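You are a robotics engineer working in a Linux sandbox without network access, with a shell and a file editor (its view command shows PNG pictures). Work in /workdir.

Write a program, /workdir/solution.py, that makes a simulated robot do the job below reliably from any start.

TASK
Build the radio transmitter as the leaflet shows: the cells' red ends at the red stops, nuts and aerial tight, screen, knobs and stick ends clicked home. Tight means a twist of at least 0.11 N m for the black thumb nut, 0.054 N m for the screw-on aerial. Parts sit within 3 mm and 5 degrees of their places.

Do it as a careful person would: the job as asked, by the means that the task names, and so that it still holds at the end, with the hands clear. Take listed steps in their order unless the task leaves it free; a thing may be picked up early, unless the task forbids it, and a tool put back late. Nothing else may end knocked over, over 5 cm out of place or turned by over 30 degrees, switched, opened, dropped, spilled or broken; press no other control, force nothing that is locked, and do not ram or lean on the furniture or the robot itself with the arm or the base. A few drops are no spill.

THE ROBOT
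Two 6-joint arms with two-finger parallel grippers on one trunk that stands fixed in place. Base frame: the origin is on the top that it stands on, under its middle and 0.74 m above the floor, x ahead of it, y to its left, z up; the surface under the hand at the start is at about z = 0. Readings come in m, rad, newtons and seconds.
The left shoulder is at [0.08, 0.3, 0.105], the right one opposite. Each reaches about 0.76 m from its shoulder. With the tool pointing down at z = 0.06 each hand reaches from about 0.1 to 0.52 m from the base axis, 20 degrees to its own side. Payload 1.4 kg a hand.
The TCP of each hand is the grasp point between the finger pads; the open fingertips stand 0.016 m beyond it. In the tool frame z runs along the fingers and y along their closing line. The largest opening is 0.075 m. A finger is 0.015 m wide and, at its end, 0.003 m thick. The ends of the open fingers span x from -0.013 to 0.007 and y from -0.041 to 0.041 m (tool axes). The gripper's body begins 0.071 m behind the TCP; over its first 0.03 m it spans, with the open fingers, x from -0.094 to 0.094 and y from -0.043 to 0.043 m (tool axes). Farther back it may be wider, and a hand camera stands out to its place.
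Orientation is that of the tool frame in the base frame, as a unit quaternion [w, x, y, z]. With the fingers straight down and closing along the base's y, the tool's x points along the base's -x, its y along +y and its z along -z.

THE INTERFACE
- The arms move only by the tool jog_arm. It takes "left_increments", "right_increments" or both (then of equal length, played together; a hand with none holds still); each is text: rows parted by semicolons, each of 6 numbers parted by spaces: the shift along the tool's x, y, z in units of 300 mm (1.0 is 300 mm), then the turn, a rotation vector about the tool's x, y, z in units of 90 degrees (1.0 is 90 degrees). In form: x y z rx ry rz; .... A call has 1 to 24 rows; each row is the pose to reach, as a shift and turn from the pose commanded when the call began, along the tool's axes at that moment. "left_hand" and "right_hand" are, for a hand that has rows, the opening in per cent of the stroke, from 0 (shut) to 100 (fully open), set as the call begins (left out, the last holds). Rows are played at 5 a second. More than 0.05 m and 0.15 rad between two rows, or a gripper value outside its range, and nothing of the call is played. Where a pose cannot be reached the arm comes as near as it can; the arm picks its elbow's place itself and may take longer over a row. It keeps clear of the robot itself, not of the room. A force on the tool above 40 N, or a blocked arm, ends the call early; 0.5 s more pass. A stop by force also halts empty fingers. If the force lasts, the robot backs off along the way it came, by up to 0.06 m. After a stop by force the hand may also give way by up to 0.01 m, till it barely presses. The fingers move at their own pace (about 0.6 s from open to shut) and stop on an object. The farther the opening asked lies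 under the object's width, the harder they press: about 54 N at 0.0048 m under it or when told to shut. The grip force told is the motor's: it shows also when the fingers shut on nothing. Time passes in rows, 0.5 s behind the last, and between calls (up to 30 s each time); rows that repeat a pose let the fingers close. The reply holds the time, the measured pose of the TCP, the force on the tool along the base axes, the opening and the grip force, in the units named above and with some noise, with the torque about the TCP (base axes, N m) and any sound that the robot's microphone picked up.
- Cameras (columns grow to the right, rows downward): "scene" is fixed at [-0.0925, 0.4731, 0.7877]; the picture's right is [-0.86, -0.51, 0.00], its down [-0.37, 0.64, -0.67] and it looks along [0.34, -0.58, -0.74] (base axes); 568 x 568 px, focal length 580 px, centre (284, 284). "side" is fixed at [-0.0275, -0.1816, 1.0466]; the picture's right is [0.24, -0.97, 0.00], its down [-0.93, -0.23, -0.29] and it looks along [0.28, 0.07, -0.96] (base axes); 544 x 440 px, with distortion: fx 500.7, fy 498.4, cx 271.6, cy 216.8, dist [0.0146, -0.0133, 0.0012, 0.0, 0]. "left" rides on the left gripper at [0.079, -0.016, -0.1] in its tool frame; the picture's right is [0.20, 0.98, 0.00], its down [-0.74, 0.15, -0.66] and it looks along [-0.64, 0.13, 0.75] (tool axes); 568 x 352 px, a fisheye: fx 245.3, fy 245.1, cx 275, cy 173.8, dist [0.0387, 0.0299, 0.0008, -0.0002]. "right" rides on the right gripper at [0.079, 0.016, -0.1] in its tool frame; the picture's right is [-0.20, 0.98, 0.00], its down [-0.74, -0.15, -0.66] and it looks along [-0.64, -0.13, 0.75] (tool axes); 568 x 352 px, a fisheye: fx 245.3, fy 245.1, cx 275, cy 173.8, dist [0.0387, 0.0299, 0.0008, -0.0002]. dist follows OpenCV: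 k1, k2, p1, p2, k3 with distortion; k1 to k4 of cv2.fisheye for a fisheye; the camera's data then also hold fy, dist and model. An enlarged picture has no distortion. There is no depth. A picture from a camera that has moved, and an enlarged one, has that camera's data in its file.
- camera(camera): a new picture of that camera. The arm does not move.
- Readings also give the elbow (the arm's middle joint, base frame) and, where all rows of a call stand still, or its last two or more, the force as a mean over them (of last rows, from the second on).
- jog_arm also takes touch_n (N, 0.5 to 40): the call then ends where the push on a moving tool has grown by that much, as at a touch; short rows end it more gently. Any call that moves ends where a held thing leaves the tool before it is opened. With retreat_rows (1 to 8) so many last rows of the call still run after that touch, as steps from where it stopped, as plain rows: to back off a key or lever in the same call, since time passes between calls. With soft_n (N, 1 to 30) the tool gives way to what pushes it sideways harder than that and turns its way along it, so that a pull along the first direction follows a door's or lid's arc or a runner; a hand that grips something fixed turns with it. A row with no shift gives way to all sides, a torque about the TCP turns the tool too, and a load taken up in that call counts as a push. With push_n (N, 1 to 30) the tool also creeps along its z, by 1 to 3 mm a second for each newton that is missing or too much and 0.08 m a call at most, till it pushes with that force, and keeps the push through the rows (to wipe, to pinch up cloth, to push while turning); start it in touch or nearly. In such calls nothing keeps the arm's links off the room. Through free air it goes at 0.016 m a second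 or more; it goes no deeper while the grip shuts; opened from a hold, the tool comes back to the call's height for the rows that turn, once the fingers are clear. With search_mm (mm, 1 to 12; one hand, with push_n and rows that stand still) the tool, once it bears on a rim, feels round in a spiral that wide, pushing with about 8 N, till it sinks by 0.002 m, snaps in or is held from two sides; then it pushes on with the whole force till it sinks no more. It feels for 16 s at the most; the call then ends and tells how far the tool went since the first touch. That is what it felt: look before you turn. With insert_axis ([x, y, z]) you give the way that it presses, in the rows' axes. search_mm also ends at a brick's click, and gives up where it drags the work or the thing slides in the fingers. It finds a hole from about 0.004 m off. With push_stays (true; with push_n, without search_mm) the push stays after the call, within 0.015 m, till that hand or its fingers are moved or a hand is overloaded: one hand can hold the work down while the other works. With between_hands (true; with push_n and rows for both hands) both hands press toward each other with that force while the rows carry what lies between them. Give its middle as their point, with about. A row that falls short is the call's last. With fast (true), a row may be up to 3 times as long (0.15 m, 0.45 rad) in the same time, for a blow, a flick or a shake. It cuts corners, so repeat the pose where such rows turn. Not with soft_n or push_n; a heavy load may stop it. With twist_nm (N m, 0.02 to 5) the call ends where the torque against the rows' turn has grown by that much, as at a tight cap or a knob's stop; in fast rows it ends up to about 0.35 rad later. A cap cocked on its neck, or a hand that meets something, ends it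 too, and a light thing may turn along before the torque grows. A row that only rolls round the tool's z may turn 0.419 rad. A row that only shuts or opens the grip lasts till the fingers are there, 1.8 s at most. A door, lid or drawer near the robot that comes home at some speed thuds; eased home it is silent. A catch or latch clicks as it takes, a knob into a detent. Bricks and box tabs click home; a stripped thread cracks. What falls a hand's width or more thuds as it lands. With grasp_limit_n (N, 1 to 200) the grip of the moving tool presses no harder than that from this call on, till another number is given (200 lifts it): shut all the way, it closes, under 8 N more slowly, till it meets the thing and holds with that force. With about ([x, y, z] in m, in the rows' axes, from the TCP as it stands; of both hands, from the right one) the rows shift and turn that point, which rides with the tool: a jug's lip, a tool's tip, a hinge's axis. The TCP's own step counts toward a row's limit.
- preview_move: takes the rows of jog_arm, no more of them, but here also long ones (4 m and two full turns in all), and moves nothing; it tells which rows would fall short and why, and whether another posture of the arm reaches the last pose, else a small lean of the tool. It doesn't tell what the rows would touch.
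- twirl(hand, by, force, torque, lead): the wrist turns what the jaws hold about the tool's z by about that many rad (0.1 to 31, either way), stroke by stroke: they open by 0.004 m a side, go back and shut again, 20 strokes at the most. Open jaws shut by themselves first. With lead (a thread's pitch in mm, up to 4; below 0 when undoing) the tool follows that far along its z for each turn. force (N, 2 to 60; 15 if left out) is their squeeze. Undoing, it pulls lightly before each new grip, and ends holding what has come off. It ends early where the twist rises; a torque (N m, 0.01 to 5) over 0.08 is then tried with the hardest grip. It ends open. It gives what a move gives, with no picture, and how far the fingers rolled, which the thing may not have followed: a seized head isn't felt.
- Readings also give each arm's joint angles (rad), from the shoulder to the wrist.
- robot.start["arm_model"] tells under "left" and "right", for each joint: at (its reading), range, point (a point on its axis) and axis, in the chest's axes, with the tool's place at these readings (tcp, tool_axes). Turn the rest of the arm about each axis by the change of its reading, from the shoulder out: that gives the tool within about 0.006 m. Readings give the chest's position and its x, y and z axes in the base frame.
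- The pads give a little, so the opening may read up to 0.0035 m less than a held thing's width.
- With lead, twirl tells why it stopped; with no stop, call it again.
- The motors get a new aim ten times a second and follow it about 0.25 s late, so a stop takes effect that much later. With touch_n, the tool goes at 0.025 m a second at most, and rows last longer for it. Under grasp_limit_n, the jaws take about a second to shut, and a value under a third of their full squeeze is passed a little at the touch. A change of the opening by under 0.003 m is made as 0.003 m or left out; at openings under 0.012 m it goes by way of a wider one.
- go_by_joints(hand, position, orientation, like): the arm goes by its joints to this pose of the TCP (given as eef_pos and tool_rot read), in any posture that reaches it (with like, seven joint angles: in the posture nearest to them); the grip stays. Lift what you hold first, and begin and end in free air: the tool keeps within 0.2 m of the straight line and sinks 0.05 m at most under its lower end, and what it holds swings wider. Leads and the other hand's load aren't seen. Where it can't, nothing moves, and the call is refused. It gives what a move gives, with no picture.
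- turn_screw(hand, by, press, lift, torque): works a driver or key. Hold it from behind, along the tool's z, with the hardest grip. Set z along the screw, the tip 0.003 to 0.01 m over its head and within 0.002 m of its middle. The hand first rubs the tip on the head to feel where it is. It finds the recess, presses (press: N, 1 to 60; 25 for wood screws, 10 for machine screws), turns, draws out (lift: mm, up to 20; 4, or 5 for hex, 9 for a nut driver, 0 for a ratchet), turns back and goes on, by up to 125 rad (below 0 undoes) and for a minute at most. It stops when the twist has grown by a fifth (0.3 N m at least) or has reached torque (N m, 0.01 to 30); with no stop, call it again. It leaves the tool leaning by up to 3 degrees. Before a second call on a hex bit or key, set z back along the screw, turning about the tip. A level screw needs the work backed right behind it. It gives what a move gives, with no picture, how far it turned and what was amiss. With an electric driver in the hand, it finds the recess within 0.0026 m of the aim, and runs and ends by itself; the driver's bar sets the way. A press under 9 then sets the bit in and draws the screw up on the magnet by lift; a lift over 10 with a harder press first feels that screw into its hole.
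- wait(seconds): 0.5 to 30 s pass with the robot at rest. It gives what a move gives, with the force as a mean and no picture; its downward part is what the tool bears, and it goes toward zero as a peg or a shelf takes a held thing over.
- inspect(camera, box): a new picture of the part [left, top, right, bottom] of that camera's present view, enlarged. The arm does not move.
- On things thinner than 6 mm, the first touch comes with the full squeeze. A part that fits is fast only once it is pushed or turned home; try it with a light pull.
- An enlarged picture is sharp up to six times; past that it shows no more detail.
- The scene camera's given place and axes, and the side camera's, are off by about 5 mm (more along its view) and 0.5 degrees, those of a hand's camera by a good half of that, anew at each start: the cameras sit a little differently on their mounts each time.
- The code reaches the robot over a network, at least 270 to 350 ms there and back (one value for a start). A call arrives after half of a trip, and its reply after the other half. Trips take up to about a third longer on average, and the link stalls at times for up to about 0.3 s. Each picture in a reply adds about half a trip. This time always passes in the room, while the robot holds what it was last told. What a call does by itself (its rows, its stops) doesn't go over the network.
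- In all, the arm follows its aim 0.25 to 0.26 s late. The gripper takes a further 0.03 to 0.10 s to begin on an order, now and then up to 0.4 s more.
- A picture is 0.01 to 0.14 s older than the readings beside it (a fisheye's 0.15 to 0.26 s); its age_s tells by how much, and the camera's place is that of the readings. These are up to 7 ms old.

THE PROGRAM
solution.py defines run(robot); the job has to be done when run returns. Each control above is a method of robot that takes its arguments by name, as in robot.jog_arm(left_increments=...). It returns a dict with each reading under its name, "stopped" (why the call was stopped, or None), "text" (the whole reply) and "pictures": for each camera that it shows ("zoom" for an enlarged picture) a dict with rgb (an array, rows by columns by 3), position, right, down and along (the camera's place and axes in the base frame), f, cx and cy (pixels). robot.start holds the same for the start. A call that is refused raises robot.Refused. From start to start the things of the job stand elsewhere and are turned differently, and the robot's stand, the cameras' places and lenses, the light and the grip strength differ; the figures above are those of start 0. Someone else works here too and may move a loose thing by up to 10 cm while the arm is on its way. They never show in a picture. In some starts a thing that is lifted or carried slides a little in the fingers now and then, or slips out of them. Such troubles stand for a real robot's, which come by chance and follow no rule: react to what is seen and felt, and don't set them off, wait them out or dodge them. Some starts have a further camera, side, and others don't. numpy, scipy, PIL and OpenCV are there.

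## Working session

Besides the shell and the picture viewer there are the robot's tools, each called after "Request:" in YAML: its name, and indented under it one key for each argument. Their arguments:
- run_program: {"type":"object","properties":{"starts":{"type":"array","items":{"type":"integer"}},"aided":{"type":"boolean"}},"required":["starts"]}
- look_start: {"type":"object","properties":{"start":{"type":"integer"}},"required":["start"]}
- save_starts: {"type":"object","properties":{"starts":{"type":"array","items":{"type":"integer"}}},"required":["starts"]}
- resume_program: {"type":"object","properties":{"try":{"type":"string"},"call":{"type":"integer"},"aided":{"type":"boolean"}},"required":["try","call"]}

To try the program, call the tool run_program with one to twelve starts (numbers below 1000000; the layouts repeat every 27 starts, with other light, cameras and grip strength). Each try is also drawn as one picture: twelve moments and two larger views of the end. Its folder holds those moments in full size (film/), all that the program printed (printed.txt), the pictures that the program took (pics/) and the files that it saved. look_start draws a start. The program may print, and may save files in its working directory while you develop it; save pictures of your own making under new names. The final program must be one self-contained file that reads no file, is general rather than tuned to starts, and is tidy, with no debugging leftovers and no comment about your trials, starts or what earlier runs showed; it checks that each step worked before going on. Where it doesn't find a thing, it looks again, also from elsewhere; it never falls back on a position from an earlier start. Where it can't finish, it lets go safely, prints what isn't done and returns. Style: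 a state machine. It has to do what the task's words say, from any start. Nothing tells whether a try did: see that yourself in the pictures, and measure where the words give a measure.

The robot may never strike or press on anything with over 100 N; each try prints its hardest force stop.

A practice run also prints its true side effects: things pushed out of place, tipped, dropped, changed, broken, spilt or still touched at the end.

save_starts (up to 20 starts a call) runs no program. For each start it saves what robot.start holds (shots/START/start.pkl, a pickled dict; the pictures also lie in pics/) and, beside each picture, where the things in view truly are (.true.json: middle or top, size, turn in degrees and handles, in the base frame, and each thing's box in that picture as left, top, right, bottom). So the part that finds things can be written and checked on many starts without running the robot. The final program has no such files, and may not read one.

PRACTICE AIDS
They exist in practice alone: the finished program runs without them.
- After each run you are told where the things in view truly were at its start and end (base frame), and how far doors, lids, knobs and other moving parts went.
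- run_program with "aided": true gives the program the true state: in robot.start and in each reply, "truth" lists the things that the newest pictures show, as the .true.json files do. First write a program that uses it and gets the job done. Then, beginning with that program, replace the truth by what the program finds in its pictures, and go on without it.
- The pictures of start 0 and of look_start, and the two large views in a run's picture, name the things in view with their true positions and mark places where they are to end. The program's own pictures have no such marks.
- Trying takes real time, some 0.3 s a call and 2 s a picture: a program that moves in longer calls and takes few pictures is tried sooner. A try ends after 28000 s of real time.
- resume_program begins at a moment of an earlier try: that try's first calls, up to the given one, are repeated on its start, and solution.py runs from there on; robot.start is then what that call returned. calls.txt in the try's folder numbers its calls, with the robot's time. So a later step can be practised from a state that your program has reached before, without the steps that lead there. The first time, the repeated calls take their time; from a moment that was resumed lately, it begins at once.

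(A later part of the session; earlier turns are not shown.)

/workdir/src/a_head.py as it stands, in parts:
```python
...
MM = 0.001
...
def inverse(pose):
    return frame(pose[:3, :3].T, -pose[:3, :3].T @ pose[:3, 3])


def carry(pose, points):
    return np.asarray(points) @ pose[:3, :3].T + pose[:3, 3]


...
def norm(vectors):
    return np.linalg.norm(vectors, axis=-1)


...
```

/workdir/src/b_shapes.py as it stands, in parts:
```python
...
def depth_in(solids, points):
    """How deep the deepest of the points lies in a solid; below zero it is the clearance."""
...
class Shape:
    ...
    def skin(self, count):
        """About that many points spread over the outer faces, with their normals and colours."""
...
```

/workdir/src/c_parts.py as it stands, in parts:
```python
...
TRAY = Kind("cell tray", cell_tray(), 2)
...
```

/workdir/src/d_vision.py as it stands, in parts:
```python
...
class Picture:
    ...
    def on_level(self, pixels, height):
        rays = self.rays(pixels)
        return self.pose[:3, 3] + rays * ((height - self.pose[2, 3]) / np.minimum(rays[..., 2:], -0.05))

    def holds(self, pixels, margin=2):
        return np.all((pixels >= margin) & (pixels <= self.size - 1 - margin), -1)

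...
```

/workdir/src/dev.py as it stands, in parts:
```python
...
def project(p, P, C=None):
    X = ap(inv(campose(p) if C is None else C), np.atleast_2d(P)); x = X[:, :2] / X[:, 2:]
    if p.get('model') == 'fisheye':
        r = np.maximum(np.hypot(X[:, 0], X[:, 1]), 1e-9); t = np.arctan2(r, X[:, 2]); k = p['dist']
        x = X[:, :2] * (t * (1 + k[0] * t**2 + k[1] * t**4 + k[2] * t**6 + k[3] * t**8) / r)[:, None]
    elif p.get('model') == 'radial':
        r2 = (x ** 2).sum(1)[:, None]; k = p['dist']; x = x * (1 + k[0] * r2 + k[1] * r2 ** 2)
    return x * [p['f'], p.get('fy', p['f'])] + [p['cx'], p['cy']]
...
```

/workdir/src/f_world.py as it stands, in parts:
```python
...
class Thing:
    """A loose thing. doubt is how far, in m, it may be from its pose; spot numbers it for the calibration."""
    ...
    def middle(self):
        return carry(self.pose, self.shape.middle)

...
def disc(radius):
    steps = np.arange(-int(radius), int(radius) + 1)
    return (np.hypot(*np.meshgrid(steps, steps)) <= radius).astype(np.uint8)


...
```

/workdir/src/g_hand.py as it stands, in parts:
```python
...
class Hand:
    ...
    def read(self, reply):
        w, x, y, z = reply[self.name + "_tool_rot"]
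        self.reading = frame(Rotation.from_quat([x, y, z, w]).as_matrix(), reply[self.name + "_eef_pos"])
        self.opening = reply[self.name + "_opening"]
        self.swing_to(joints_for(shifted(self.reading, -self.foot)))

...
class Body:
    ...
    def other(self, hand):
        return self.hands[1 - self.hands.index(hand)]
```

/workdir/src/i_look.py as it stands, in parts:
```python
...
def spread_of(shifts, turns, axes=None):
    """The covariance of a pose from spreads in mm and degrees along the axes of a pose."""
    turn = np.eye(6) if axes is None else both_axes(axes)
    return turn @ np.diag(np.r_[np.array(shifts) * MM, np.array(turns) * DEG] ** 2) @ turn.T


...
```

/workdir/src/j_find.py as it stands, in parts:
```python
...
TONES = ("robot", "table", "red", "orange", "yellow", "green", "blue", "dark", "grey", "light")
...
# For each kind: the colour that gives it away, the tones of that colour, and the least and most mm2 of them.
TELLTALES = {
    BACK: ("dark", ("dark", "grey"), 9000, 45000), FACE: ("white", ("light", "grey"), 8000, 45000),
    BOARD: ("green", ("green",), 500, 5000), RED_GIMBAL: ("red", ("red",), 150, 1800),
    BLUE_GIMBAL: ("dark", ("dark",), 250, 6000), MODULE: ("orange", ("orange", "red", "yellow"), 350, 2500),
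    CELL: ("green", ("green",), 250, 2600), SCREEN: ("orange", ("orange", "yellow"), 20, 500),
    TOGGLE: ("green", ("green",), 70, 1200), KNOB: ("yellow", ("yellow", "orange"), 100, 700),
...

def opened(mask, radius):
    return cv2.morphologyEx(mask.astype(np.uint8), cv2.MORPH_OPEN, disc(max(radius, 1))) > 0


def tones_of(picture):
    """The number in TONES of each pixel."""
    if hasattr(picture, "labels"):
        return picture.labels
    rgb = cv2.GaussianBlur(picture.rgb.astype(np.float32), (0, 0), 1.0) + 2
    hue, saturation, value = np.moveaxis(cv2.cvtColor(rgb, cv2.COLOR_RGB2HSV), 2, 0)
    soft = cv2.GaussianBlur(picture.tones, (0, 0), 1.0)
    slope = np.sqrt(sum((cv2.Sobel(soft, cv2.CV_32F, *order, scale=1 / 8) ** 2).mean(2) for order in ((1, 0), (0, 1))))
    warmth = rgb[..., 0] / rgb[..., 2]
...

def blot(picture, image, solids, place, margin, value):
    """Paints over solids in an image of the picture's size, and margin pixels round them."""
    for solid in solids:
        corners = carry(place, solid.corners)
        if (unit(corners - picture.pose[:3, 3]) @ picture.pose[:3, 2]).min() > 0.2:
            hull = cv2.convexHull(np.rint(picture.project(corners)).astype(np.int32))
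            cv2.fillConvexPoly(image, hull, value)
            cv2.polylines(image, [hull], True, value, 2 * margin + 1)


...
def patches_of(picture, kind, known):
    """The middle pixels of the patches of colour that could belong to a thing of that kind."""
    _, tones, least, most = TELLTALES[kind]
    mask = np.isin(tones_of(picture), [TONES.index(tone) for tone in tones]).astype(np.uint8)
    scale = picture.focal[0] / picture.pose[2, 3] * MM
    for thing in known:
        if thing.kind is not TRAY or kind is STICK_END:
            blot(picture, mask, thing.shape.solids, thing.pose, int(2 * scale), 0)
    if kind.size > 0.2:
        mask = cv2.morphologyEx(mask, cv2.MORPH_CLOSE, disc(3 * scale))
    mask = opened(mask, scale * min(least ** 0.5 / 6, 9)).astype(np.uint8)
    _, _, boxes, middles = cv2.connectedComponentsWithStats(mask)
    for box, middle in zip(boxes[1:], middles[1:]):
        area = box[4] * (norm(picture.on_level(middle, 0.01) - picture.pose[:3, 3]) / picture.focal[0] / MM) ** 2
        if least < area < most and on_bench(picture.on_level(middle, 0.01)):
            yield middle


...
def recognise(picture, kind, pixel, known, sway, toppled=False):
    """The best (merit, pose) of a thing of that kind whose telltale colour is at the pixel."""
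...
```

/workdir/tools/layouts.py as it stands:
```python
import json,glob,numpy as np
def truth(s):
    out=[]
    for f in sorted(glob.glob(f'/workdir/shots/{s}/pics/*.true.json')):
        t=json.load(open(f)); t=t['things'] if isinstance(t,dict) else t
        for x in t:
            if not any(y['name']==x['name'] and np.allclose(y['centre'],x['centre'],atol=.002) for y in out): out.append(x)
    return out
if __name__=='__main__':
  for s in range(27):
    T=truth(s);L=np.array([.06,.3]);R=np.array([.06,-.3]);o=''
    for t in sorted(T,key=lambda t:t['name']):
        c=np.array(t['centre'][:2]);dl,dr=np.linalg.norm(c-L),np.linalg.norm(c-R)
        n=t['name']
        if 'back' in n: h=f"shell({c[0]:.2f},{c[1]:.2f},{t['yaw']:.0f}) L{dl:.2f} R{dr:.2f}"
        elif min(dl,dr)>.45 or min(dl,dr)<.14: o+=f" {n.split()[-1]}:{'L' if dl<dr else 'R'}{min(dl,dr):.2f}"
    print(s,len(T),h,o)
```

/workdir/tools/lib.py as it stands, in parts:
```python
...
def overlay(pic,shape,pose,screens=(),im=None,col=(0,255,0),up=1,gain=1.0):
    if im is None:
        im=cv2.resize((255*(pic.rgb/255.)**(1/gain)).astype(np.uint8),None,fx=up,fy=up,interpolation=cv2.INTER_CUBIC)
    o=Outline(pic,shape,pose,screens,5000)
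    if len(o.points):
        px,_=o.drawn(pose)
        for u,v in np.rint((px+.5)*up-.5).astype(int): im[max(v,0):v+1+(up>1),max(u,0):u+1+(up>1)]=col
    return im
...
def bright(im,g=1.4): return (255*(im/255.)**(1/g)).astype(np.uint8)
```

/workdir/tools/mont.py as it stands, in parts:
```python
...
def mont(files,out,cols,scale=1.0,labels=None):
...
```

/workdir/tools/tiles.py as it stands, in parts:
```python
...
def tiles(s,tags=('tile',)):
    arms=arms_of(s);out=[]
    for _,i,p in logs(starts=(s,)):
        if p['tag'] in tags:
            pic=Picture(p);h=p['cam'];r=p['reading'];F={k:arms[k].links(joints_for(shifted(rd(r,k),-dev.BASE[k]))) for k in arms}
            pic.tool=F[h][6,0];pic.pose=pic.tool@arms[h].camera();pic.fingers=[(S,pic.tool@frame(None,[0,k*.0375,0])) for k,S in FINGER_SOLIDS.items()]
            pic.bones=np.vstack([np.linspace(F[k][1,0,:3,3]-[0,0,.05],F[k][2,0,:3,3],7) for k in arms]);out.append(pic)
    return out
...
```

View /workdir/view/a.png

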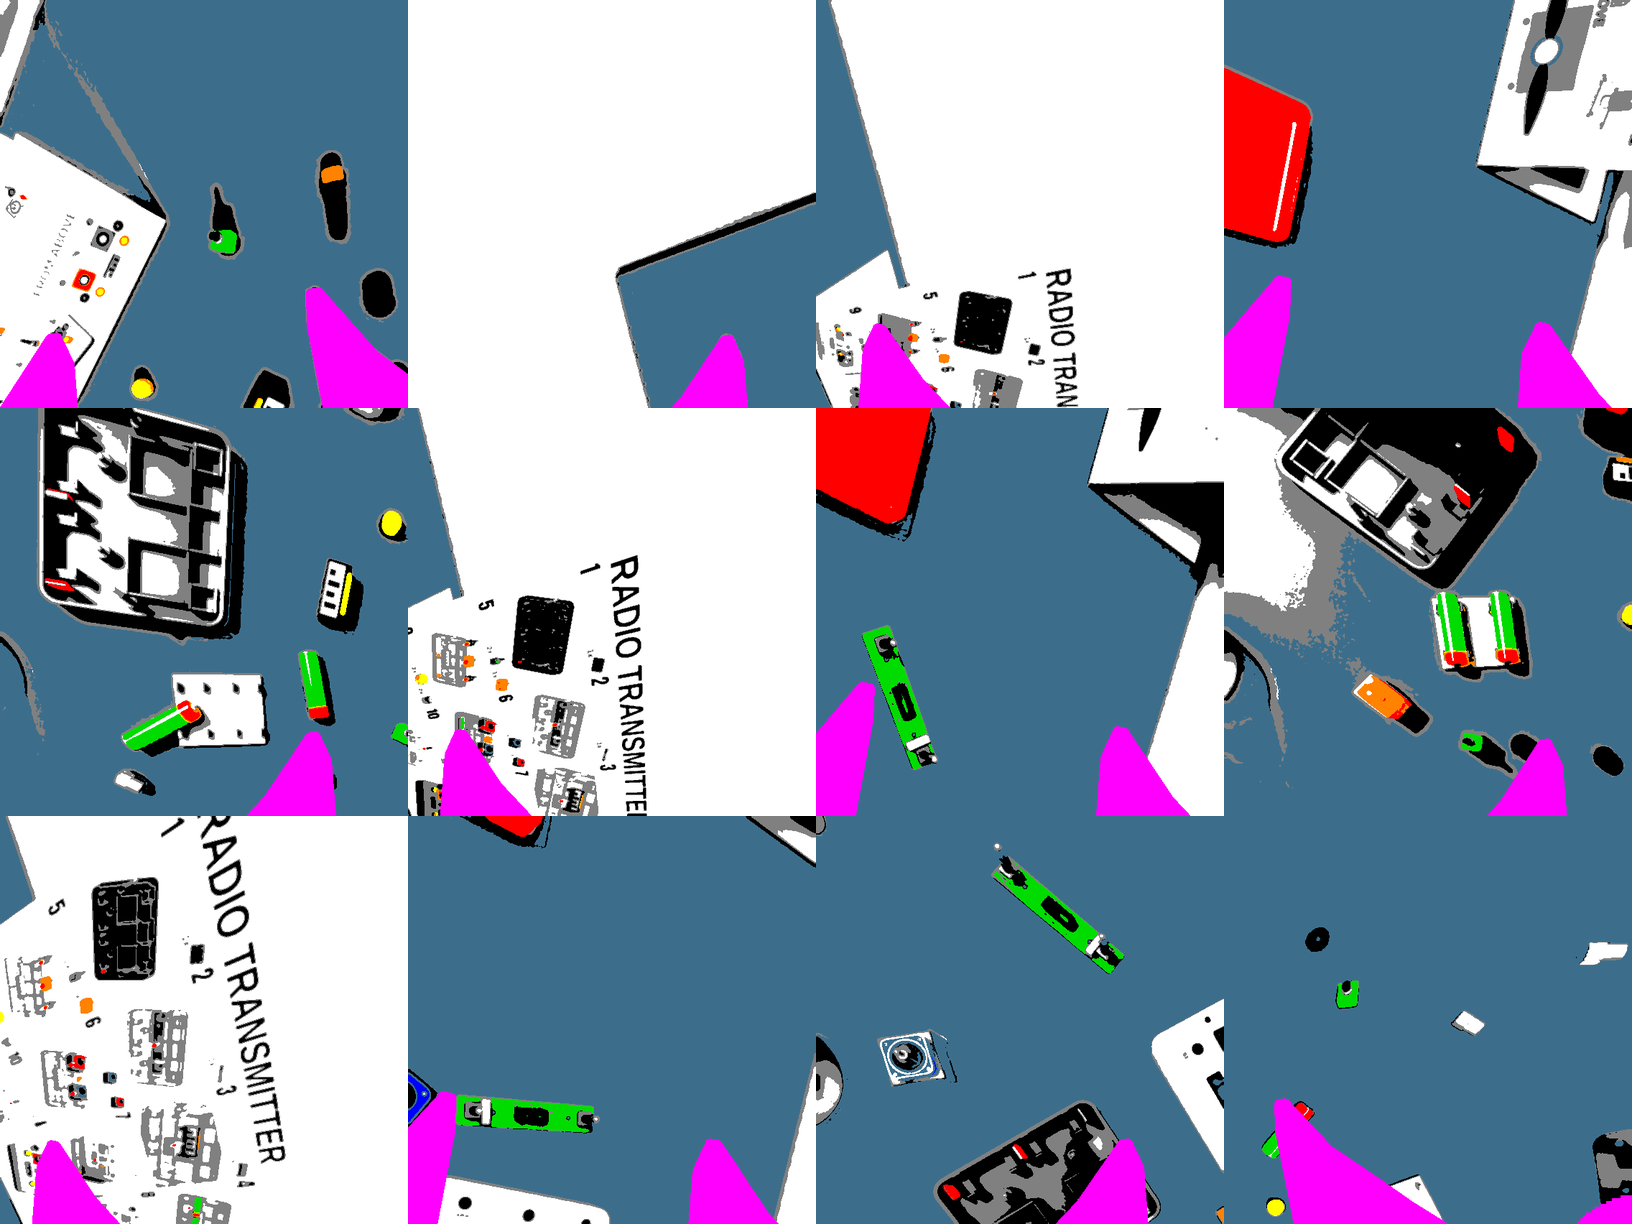

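```bash
cd /workdir; export OMP_NUM_THREADS=1 OPENBLAS_NUM_THREADS=1; python - <<'E'
s=open('/workdir/src/j_find.py').read()
a=s.index('def tones_of');b=s.index('def blot')
s=s[:a]+'''def robot_in(picture):
    """Where the fingers show in a picture, and where any part of the robot may."""
    fingers = np.zeros(picture.rgb.shape[:2], np.uint8)
    for solids, place in picture.fingers:
        blot(picture, fingers, solids, place, 3, 1)
    rays = picture.rays(np.stack(np.meshgrid(*(np.arange(2, size, 4) for size in picture.size)), 2))
    towards = picture.bones - picture.pose[:3, 3]
    arms = (rays @ towards.T > np.sqrt(np.maximum(norm(towards) ** 2 - 0.055 ** 2, 0))).any(2).astype(np.uint8)
    return cv2.erode(fingers, disc(8)) > 0, (fingers | cv2.resize(arms, tuple(picture.size), interpolation=cv2.INTER_NEAREST)) > 0


def tones_of(picture):
    """The number in TONES of each pixel."""
    if hasattr(picture, "labels"):
        return picture.labels
    fingers, robot = robot_in(picture)
    rgb = cv2.GaussianBlur(picture.rgb.astype(np.float32), (0, 0), 1.0) + 2
    if fingers.sum() > 300:
        grey = rgb[fingers].mean(0) / np.float32([1.05, 1.0, 0.96])
        rgb *= np.clip(grey.mean() / grey, 0.85, 1.18) ** 0.7
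    hue, saturation, value = np.moveaxis(cv2.cvtColor(rgb, cv2.COLOR_RGB2HSV), 2, 0)
    soft = cv2.GaussianBlur(picture.tones, (0, 0), 1.0)
    slope = np.sqrt(sum((cv2.Sobel(soft, cv2.CV_32F, *order, scale=1 / 8) ** 2).mean(2) for order in ((1, 0), (0, 1))))
    warmth = rgb[..., 0] / rgb[..., 2]
    bluish = (warmth < 0.8) & (hue > 180) & (hue < 230)
    smooth = np.where(warmth < 0.88, slope < 0.02, (slope < 0.012) & ((warmth < 1.06) | (value < 70))) & ~robot
    count, patches = cv2.connectedComponents(smooth.astype(np.uint8), connectivity=4)
    blue_patches = np.bincount(patches.ravel(), bluish.ravel(), count) > 0.3 * np.bincount(patches.ravel(), minlength=count)
    table = blue_patches[patches] & smooth | bluish & (warmth < 0.74) & (value > 50)
    around = cv2.blur((value * table).astype(np.float32), (61, 61)) + 0.02 * (np.median(value[table]) if table.any() else 120)
    brightness = value * (cv2.blur(table.astype(np.float32), (61, 61)) + 0.02) / around
    labels = np.select([brightness < 0.72, brightness < 1.15], [TONES.index("dark"), TONES.index("grey")], TONES.index("light"))
    labels[table] = TONES.index("table")
    vivid = (saturation > 0.42) & (saturation * value > 24)
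    for tone, low, high in (("red", 335, 361), ("red", 0, 12), ("orange", 12, 38), ("yellow", 38, 68), ("green", 68, 172)):
        labels[vivid & (hue >= low) & (hue < high)] = TONES.index(tone)
    labels[(saturation > 0.66) & (hue > 203) & (hue < 250) & (brightness > 0.8)] = TONES.index("blue")
    picture.labels = np.where(robot, 0, labels).astype(np.uint8)
    return picture.labels


'''+s[b:]
s=s.replace('''    if kind.size > 0.2:
        mask = cv2.morphologyEx(mask, cv2.MORPH_CLOSE, disc(3 * scale))
    mask = opened(mask, scale * min(least ** 0.5 / 6, 9)).astype(np.uint8)
''','''    mask = cv2.morphologyEx(mask, cv2.MORPH_CLOSE, disc(max(scale * min(least ** 0.5 / 8, 4), 1)))
    mask = opened(mask, scale * min(least ** 0.5 / 6, 20)).astype(np.uint8)
''')
s=s.replace('BACK: ("dark", ("dark", "grey"), 9000, 45000)','BACK: ("dark", ("dark", "grey", "light", "red"), 9000, 50000)')
s=s.replace('BLUE_GIMBAL: ("dark", ("dark",), 250, 6000)','BLUE_GIMBAL: ("dark", ("dark", "grey", "light", "blue"), 700, 7000)')
s+='''

def find(pictures, kind, known, sway_of, toppled=False):
    """The things of a kind that the pictures show besides the known ones, each with its merit, the surest first."""
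    guesses = []
    for picture in pictures:
        for pixel in patches_of(picture, kind, known):
            place = picture.on_level(pixel, 0.01)
            if not any(worth > 0.78 and norm(carry(pose, kind.shape.middle) - place) < 0.45 * kind.size for worth, pose in guesses):
                guesses.append(recognise(picture, kind, pixel, known, sway_of(picture, place), toppled))
    found = []
    for worth, pose in sorted(guesses, key=lambda guess: -guess[0]):
        if worth > LIKELY:
            thing = Thing(kind, pose, 4 * MM)
            if not any(overlap(thing, other) for other in known + [other for _, other in found]):
                found.append((worth, thing))
    return found


def overlap(thing, other):
    """Whether two things are so near that they can't both be there."""
    if TRAY in (thing.kind, other.kind) and thing.kind is not other.kind:
        return False
    if thing.kind is other.kind and norm(thing.middle - other.middle) < 0.012:
        return True
    return depth_in(other.shape.solids, carry(inverse(other.pose) @ thing.pose, thing.kind.skin[0])) > 3 * MM
'''
s=s.replace('''TELLTALES = {''','''TELLTALES = {''').replace('\n\ndef opened','LIKELY = 0.55\n\n\ndef opened',1)
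open('/workdir/src/j_find.py','w').write(s)
E
cat > tools/findtest.py <<'E'
from tiles import *
from layouts import truth
for s in map(int,sys.argv[1:]):
    T=tiles(s);known=[];tr=truth(s);t0=time.time()
    for kind in TELLTALES:
        t1=time.time();F=find(T,kind,known,lambda p,x:spread_of([2,2,1.5],[.4,.4,.4]))
        def near(t):
            c=min(tr,key=lambda c:norm(np.array(c['centre'])-t.middle));d=norm(np.array(c['centre'])-t.middle)*1e3
            return f"{c['name'].split()[-1]}:{d:.0f}" if d<25 else str(t.middle[:2].round(2))
        print(s,kind.name,'%.1fs'%(time.time()-t1),[('%.2f'%w,near(t)) for w,t in F]);known+=[t for w,t in F[:kind.count]]
    ims=[]
    for p in T:
        im=bright(p.rgb);n=0
        for t in known:
            if p.holds(p.project(t.middle)): overlay(p,t.shape,t.pose,p.fingers,im,(255,0,255));n+=1
        if n: ims.append(im)
    mont(ims,f'/workdir/view/f{s}.png',4,.8)
E
cd tools; (python findtest.py 0 3 > /tmp/o1 2>&1 &  python findtest.py 8 13 > /tmp/o2 2>&1; wait); cat /tmp/o1 /tmp/o2
```

```text
0 back shell 5.8s [('0.83', 'shell:5')]
0 face shell 2.7s [('0.87', 'shell:7'), ('0.58', '[ 0.59 -0.21]')]
0 board 1.6s [('0.84', 'board:9')]
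0 red gimbal 0.5s [('0.82', 'gimbal:5')]
0 blue gimbal 4.0s [('0.74', 'gimbal:5'), ('0.58', 'screen:15'), ('0.57', '[0.26 0.05]')]
0 module 0.5s [('0.84', 'module:11')]
0 cell 0.4s [('0.87', 'cell:5'), ('0.62', 'unit:17'), ('0.59', 'cell:9')]
0 screen 4.5s [('0.84', 'screen:5'), ('0.57', '[0.26 0.73]')]
0 toggle 0.5s [('0.85', 'unit:11')]
0 knob 0.2s [('0.87', 'knob:11'), ('0.76', '[ 0.26 -0.26]'), ('0.55', '[ 0.41 -0.39]')]
0 aerial 1.9s [('0.77', '[ 0.39 -0.37]'), ('0.60', '[0.26 0.72]')]
0 cell tray 0.3s []
0 thumb nut 1.0s [('0.87', 'nut:9'), ('0.83', 'nut:11'), ('0.69', '[0.27 0.04]'), ('0.68', '[ 0.39 -0.12]'), ('0.62', 'end:11'), ('0.62', '[0.22 0.04]'), ('0.62', 'end:9'), ('0.61', '[ 0.15 -0.01]'), ('0.58', '[0.27 0.71]'), ('0.55', '[ 0.08 -0.36]')]
0 stick end 3.7s [('0.92', 'end:13'), ('0.78', '[ 0.24 -0.15]'), ('0.78', 'end:10'), ('0.68', '[ 0.28 -0.16]'), ('0.66', '[0.46 0.08]'), ('0.66', '[0.46 0.07]'), ('0.63', '[ 0.57 -0.24]'), ('0.61', '[ 0.15 -0.37]'), ('0.60', '[0.19 0.16]'), ('0.60', '[ 0.09 -0.36]'), ('0.60', '[ 0.01 -0.07]'), ('0.59', '[0.26 0.7 ]'), ('0.59', '[ 0.02 -0.05]'), ('0.59', '[0.27 0.06]'), ('0.57', '[ 0.58 -0.21]'), ('0.56', '[0.28 0.04]'), ('0.55', '[ 0.25 -0.65]')]
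3 back shell 5.8s [('0.86', 'shell:8')]
3 face shell 1.2s [('0.86', 'shell:11')]
3 board 1.6s [('0.84', 'board:12')]
3 red gimbal 0.7s [('0.75', 'gimbal:11')]
3 blue gimbal 3.2s [('0.88', 'gimbal:11'), ('0.62', 'screen:24'), ('0.56', '[ 0.46 -0.23]')]
3 module 1.1s [('0.85', 'module:5'), ('0.61', '[ 0.47 -0.01]'), ('0.56', 'knob:15')]
3 cell 0.6s [('0.93', 'cell:5'), ('0.82', 'cell:4'), ('0.69', '[ 0.41 -0.14]')]
3 screen 4.1s [('0.83', 'screen:7'), ('0.55', '[ 0.57 -0.03]')]
3 toggle 0.4s [('0.82', 'unit:7'), ('0.74', 'unit:3')]
3 knob 0.2s [('0.87', '[ 0.48 -0.02]'), ('0.79', 'knob:7')]
3 aerial 1.1s [('0.86', '[ 0.45 -0.25]'), ('0.60', '[ 0.58 -0.04]'), ('0.59', '[0.65 0.15]'), ('0.57', '[ 0.56 -0.15]')]
3 cell tray 0.3s [('0.83', '[ 0.23 -0.09]')]
3 thumb nut 1.0s [('0.91', 'nut:6'), ('0.90', 'nut:8'), ('0.66', '[ 0.58 -0.03]'), ('0.64', '[0.29 0.12]'), ('0.64', '[0.25 0.06]'), ('0.63', 'end:8'), ('0.62', '[0.25 0.04]'), ('0.61', '[0.3  0.29]'), ('0.60', '[ 0.57 -0.01]'), ('0.58', '[ 0.55 -0.17]'), ('0.56', '[0.57 0.02]')]
3 stick end 2.7s [('0.79', '[0.54 0.24]'), ('0.75', 'end:3'), ('0.71', '[ 0.19 -0.12]'), ('0.70', '[ 0.2  -0.06]'), ('0.67', '[ 0.57 -0.09]'), ('0.67', '[0.53 0.02]'), ('0.66', '[ 0.04 -0.03]'), ('0.64', '[ 0.58 -0.16]'), ('0.58', '[ 0.59 -0.13]'), ('0.56', '[0.17 0.  ]')]
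8 back shell 5.3s [('0.81', 'shell:4')]
8 face shell 1.0s [('0.88', 'shell:5'), ('0.56', '[0.6  0.03]')]
8 board 1.7s [('0.83', 'board:6')]
8 red gimbal 1.1s [('0.82', 'gimbal:5')]
8 blue gimbal 4.6s [('0.76', 'gimbal:7'), ('0.58', 'screen:19'), ('0.58', '[0.31 0.14]'), ('0.56', '[ 0.53 -0.04]')]
8 module 1.0s [('0.80', 'module:3')]
8 cell 0.5s [('0.86', 'cell:3'), ('0.79', 'cell:3')]
8 screen 4.2s [('0.79', 'screen:4'), ('0.57', '[ 0.54 -0.04]')]
8 toggle 0.3s [('0.84', 'unit:3'), ('0.82', 'unit:2')]
8 knob 0.2s [('0.86', 'knob:1'), ('0.81', '[0.48 0.01]')]
8 aerial 1.9s [('0.82', '[ 0.47 -0.08]'), ('0.60', '[0.56 0.01]'), ('0.59', '[0.63 0.29]'), ('0.56', '[ 0.56 -0.01]'), ('0.56', '[0.55 0.22]')]
8 cell tray 1.2s [('0.63', '[0.55 0.33]'), ('0.60', '[0.57 0.11]'), ('0.58', '[ 0.56 -0.03]'), ('0.56', 'cell:20')]
8 thumb nut 1.0s [('0.91', 'nut:2'), ('0.87', 'nut:4'), ('0.69', '[ 0.45 -0.11]'), ('0.68', '[ 0.54 -0.07]'), ('0.66', 'end:6'), ('0.63', '[0.23 0.06]'), ('0.62', 'nut:19'), ('0.62', '[0.43 0.16]'), ('0.61', '[0.55 0.2 ]'), ('0.61', '[ 0.18 -0.09]'), ('0.59', '[0.28 0.12]'), ('0.57', '[0.31 0.13]')]
8 stick end 2.2s [('0.90', 'end:4'), ('0.67', '[0.23 0.06]'), ('0.65', '[ 0.58 -0.05]'), ('0.60', '[ 0.58 -0.  ]'), ('0.59', '[0.34 0.14]'), ('0.57', '[ 0.56 -0.06]'), ('0.56', '[ 0.59 -0.03]')]
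13 back shell 5.2s [('0.64', 'shell:10')]
13 face shell 2.5s [('0.90', 'shell:8')]
13 board 1.1s [('0.79', 'board:8')]
13 red gimbal 1.4s [('0.82', 'gimbal:9'), ('0.60', '[0.32 0.42]')]
13 blue gimbal 2.9s [('0.61', 'gimbal:8'), ('0.60', 'screen:15'), ('0.57', '[ 0.19 -0.22]')]
13 module 0.7s [('0.86', 'module:6')]
13 cell 0.5s [('0.87', 'cell:4'), ('0.84', 'cell:4'), ('0.62', 'unit:24'), ('0.56', '[ 0.22 -0.56]')]
13 screen 5.0s [('0.87', 'screen:6'), ('0.57', '[0.26 0.53]')]
13 toggle 0.3s [('0.82', 'unit:4'), ('0.80', 'unit:6')]
13 knob 0.2s [('0.90', 'knob:5'), ('0.86', '[ 0.36 -0.38]')]
13 aerial 2.7s [('0.81', '[ 0.43 -0.59]'), ('0.68', '[0.26 0.53]'), ('0.61', '[0.29 0.69]'), ('0.60', '[ 0.64 -0.12]'), ('0.60', '[ 0.57 -0.41]')]
13 cell tray 1.2s [('0.76', '[ 0.57 -0.44]'), ('0.57', '[0.56 0.5 ]')]
13 thumb nut 0.8s [('0.96', 'nut:5'), ('0.88', 'nut:4'), ('0.70', '[ 0.29 -0.17]'), ('0.62', '[ 0.26 -0.09]'), ('0.62', '[ 0.14 -0.02]'), ('0.60', '[ 0.4  -0.18]'), ('0.58', '[ 0.19 -0.23]'), ('0.57', '[0.58 0.57]')]
13 stick end 1.9s [('0.92', 'end:3'), ('0.75', '[0.57 0.59]'), ('0.73', '[ 0.57 -0.47]'), ('0.68', '[0.08 0.22]'), ('0.65', '[ 0.28 -0.19]'), ('0.64', '[0.42 0.78]'), ('0.62', '[ 0.54 -0.4 ]'), ('0.62', '[ 0.08 -0.39]'), ('0.59', '[ 0.38 -0.18]'), ('0.57', '[0.5  0.08]')]
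```

View /workdir/view/f3.png

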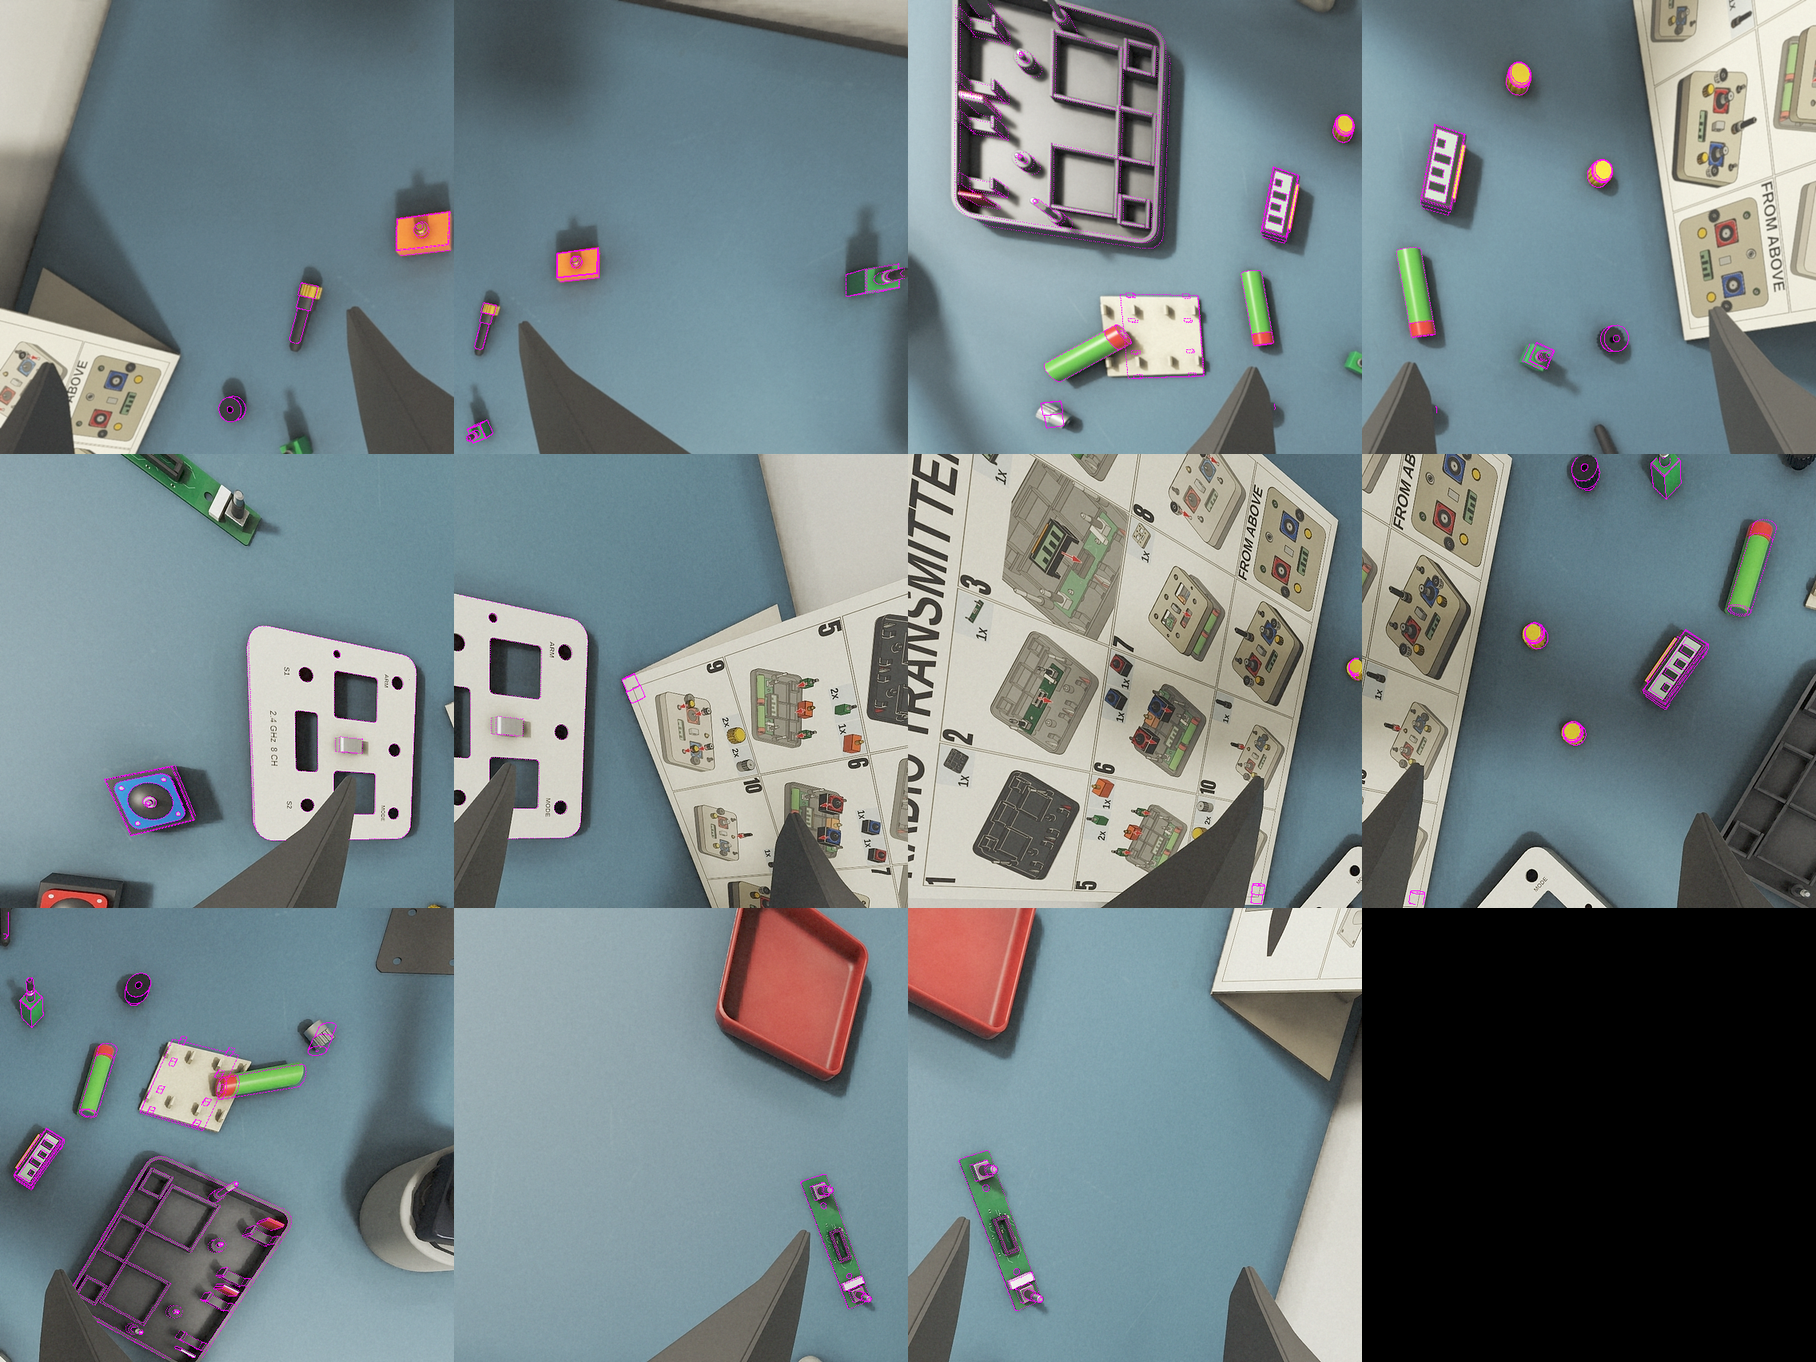

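```bash
cd /workdir; ls -la . src tools; wc -l src/*.py
```

```text
.:
total 128
drwxr-xr-x 10 agent agent  4096 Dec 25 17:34 .
drwxr-xr-x 22 root  root   4096 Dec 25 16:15 ..
drwxr-xr-x  2 agent agent  4096 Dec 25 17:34 __pycache__
drwxr-xr-x  2 agent agent  4096 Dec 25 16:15 pics
drwxr-xr-x 15 agent agent  4096 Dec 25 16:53 runs
drwxr-xr-x 29 agent agent  4096 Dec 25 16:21 shots
-rw-r--r--  1 agent agent 85371 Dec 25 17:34 solution.py
drwxr-xr-x  3 agent agent  4096 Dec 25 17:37 src
drwxr-xr-x  3 agent agent  4096 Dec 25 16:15 start0
drwxr-xr-x  2 agent agent  4096 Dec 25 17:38 tools
drwxr-xr-x  2 agent agent  4096 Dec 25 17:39 view

src:
total 148
drwxr-xr-x  3 agent agent  4096 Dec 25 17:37 .
drwxr-xr-x 10 agent agent  4096 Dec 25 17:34 ..
drwxr-xr-x  2 agent agent  4096 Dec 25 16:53 __pycache__
-rw-r--r--  1 agent agent  2052 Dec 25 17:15 a_head.py
-rw-r--r--  1 agent agent  8354 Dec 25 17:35 b_shapes.py
-rw-r--r--  1 agent agent 12542 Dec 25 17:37 c_parts.py
-rw-r--r--  1 agent agent  8609 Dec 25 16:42 d_vision.py
-rw-r--r--  1 agent agent  6940 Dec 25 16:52 dev.py
-rw-r--r--  1 agent agent  8597 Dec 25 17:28 e_arm.py
-rw-r--r--  1 agent agent  2557 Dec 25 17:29 f_world.py
-rw-r--r--  1 agent agent  5732 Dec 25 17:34 g_hand.py
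-rw-r--r--  1 agent agent  9681 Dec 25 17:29 h_plan.py
-rw-r--r--  1 agent agent  7967 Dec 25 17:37 i_look.py
-rw-r--r--  1 agent agent 11283 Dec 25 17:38 j_find.py
-rw-r--r--  1 agent agent 13238 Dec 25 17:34 m_job.py
-rw-r--r--  1 agent agent  6439 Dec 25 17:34 z_dev.py
-rw-r--r--  1 agent agent  1073 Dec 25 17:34 zz_aid.py

tools:
total 92
drwxr-xr-x  2 agent agent 4096 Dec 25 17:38 .
drwxr-xr-x 10 agent agent 4096 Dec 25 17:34 ..
-rw-r--r--  1 agent agent 2351 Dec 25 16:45 armfit.py
-rw-r--r--  1 agent agent 4248 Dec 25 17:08 armfit2.py
-rwxr-xr-x  1 agent agent  172 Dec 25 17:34 build.sh
-rw-r--r--  1 agent agent 2629 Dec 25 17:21 cal0.py
-rw-r--r--  1 agent agent 1950 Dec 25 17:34 fake.py
-rw-r--r--  1 agent agent  851 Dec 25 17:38 findtest.py
-rw-r--r--  1 agent agent 1539 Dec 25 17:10 fingerfit.py
-rw-r--r--  1 agent agent  844 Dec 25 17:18 layouts.py
-rw-r--r--  1 agent agent 2840 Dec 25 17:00 lib.py
-rw-r--r--  1 agent agent  733 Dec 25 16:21 mont.py
-rw-r--r--  1 agent agent  781 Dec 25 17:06 obs2.py
-rw-r--r--  1 agent agent 5755 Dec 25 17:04 partfit.py
-rw-r--r--  1 agent agent 1058 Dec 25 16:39 rect.py
-rw-r--r--  1 agent agent 1748 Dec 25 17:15 refit.py
-rw-r--r--  1 agent agent 1326 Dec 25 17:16 refit2.py
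-rw-r--r--  1 agent agent 2300 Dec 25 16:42 shellfit.py
-rw-r--r--  1 agent agent  616 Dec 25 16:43 shellfit2.py
-rw-r--r--  1 agent agent  990 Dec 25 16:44 shellfit3.py
-rw-r--r--  1 agent agent 2346 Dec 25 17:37 tiles.py
    89 src/a_head.py
   166 src/b_shapes.py
   227 src/c_parts.py
   157 src/d_vision.py
   118 src/dev.py
   172 src/e_arm.py
    60 src/f_world.py
   127 src/g_hand.py
   167 src/h_plan.py
   147 src/i_look.py
   197 src/j_find.py
   286 src/m_job.py
   104 src/z_dev.py
    17 src/zz_aid.py
  2034 total
```

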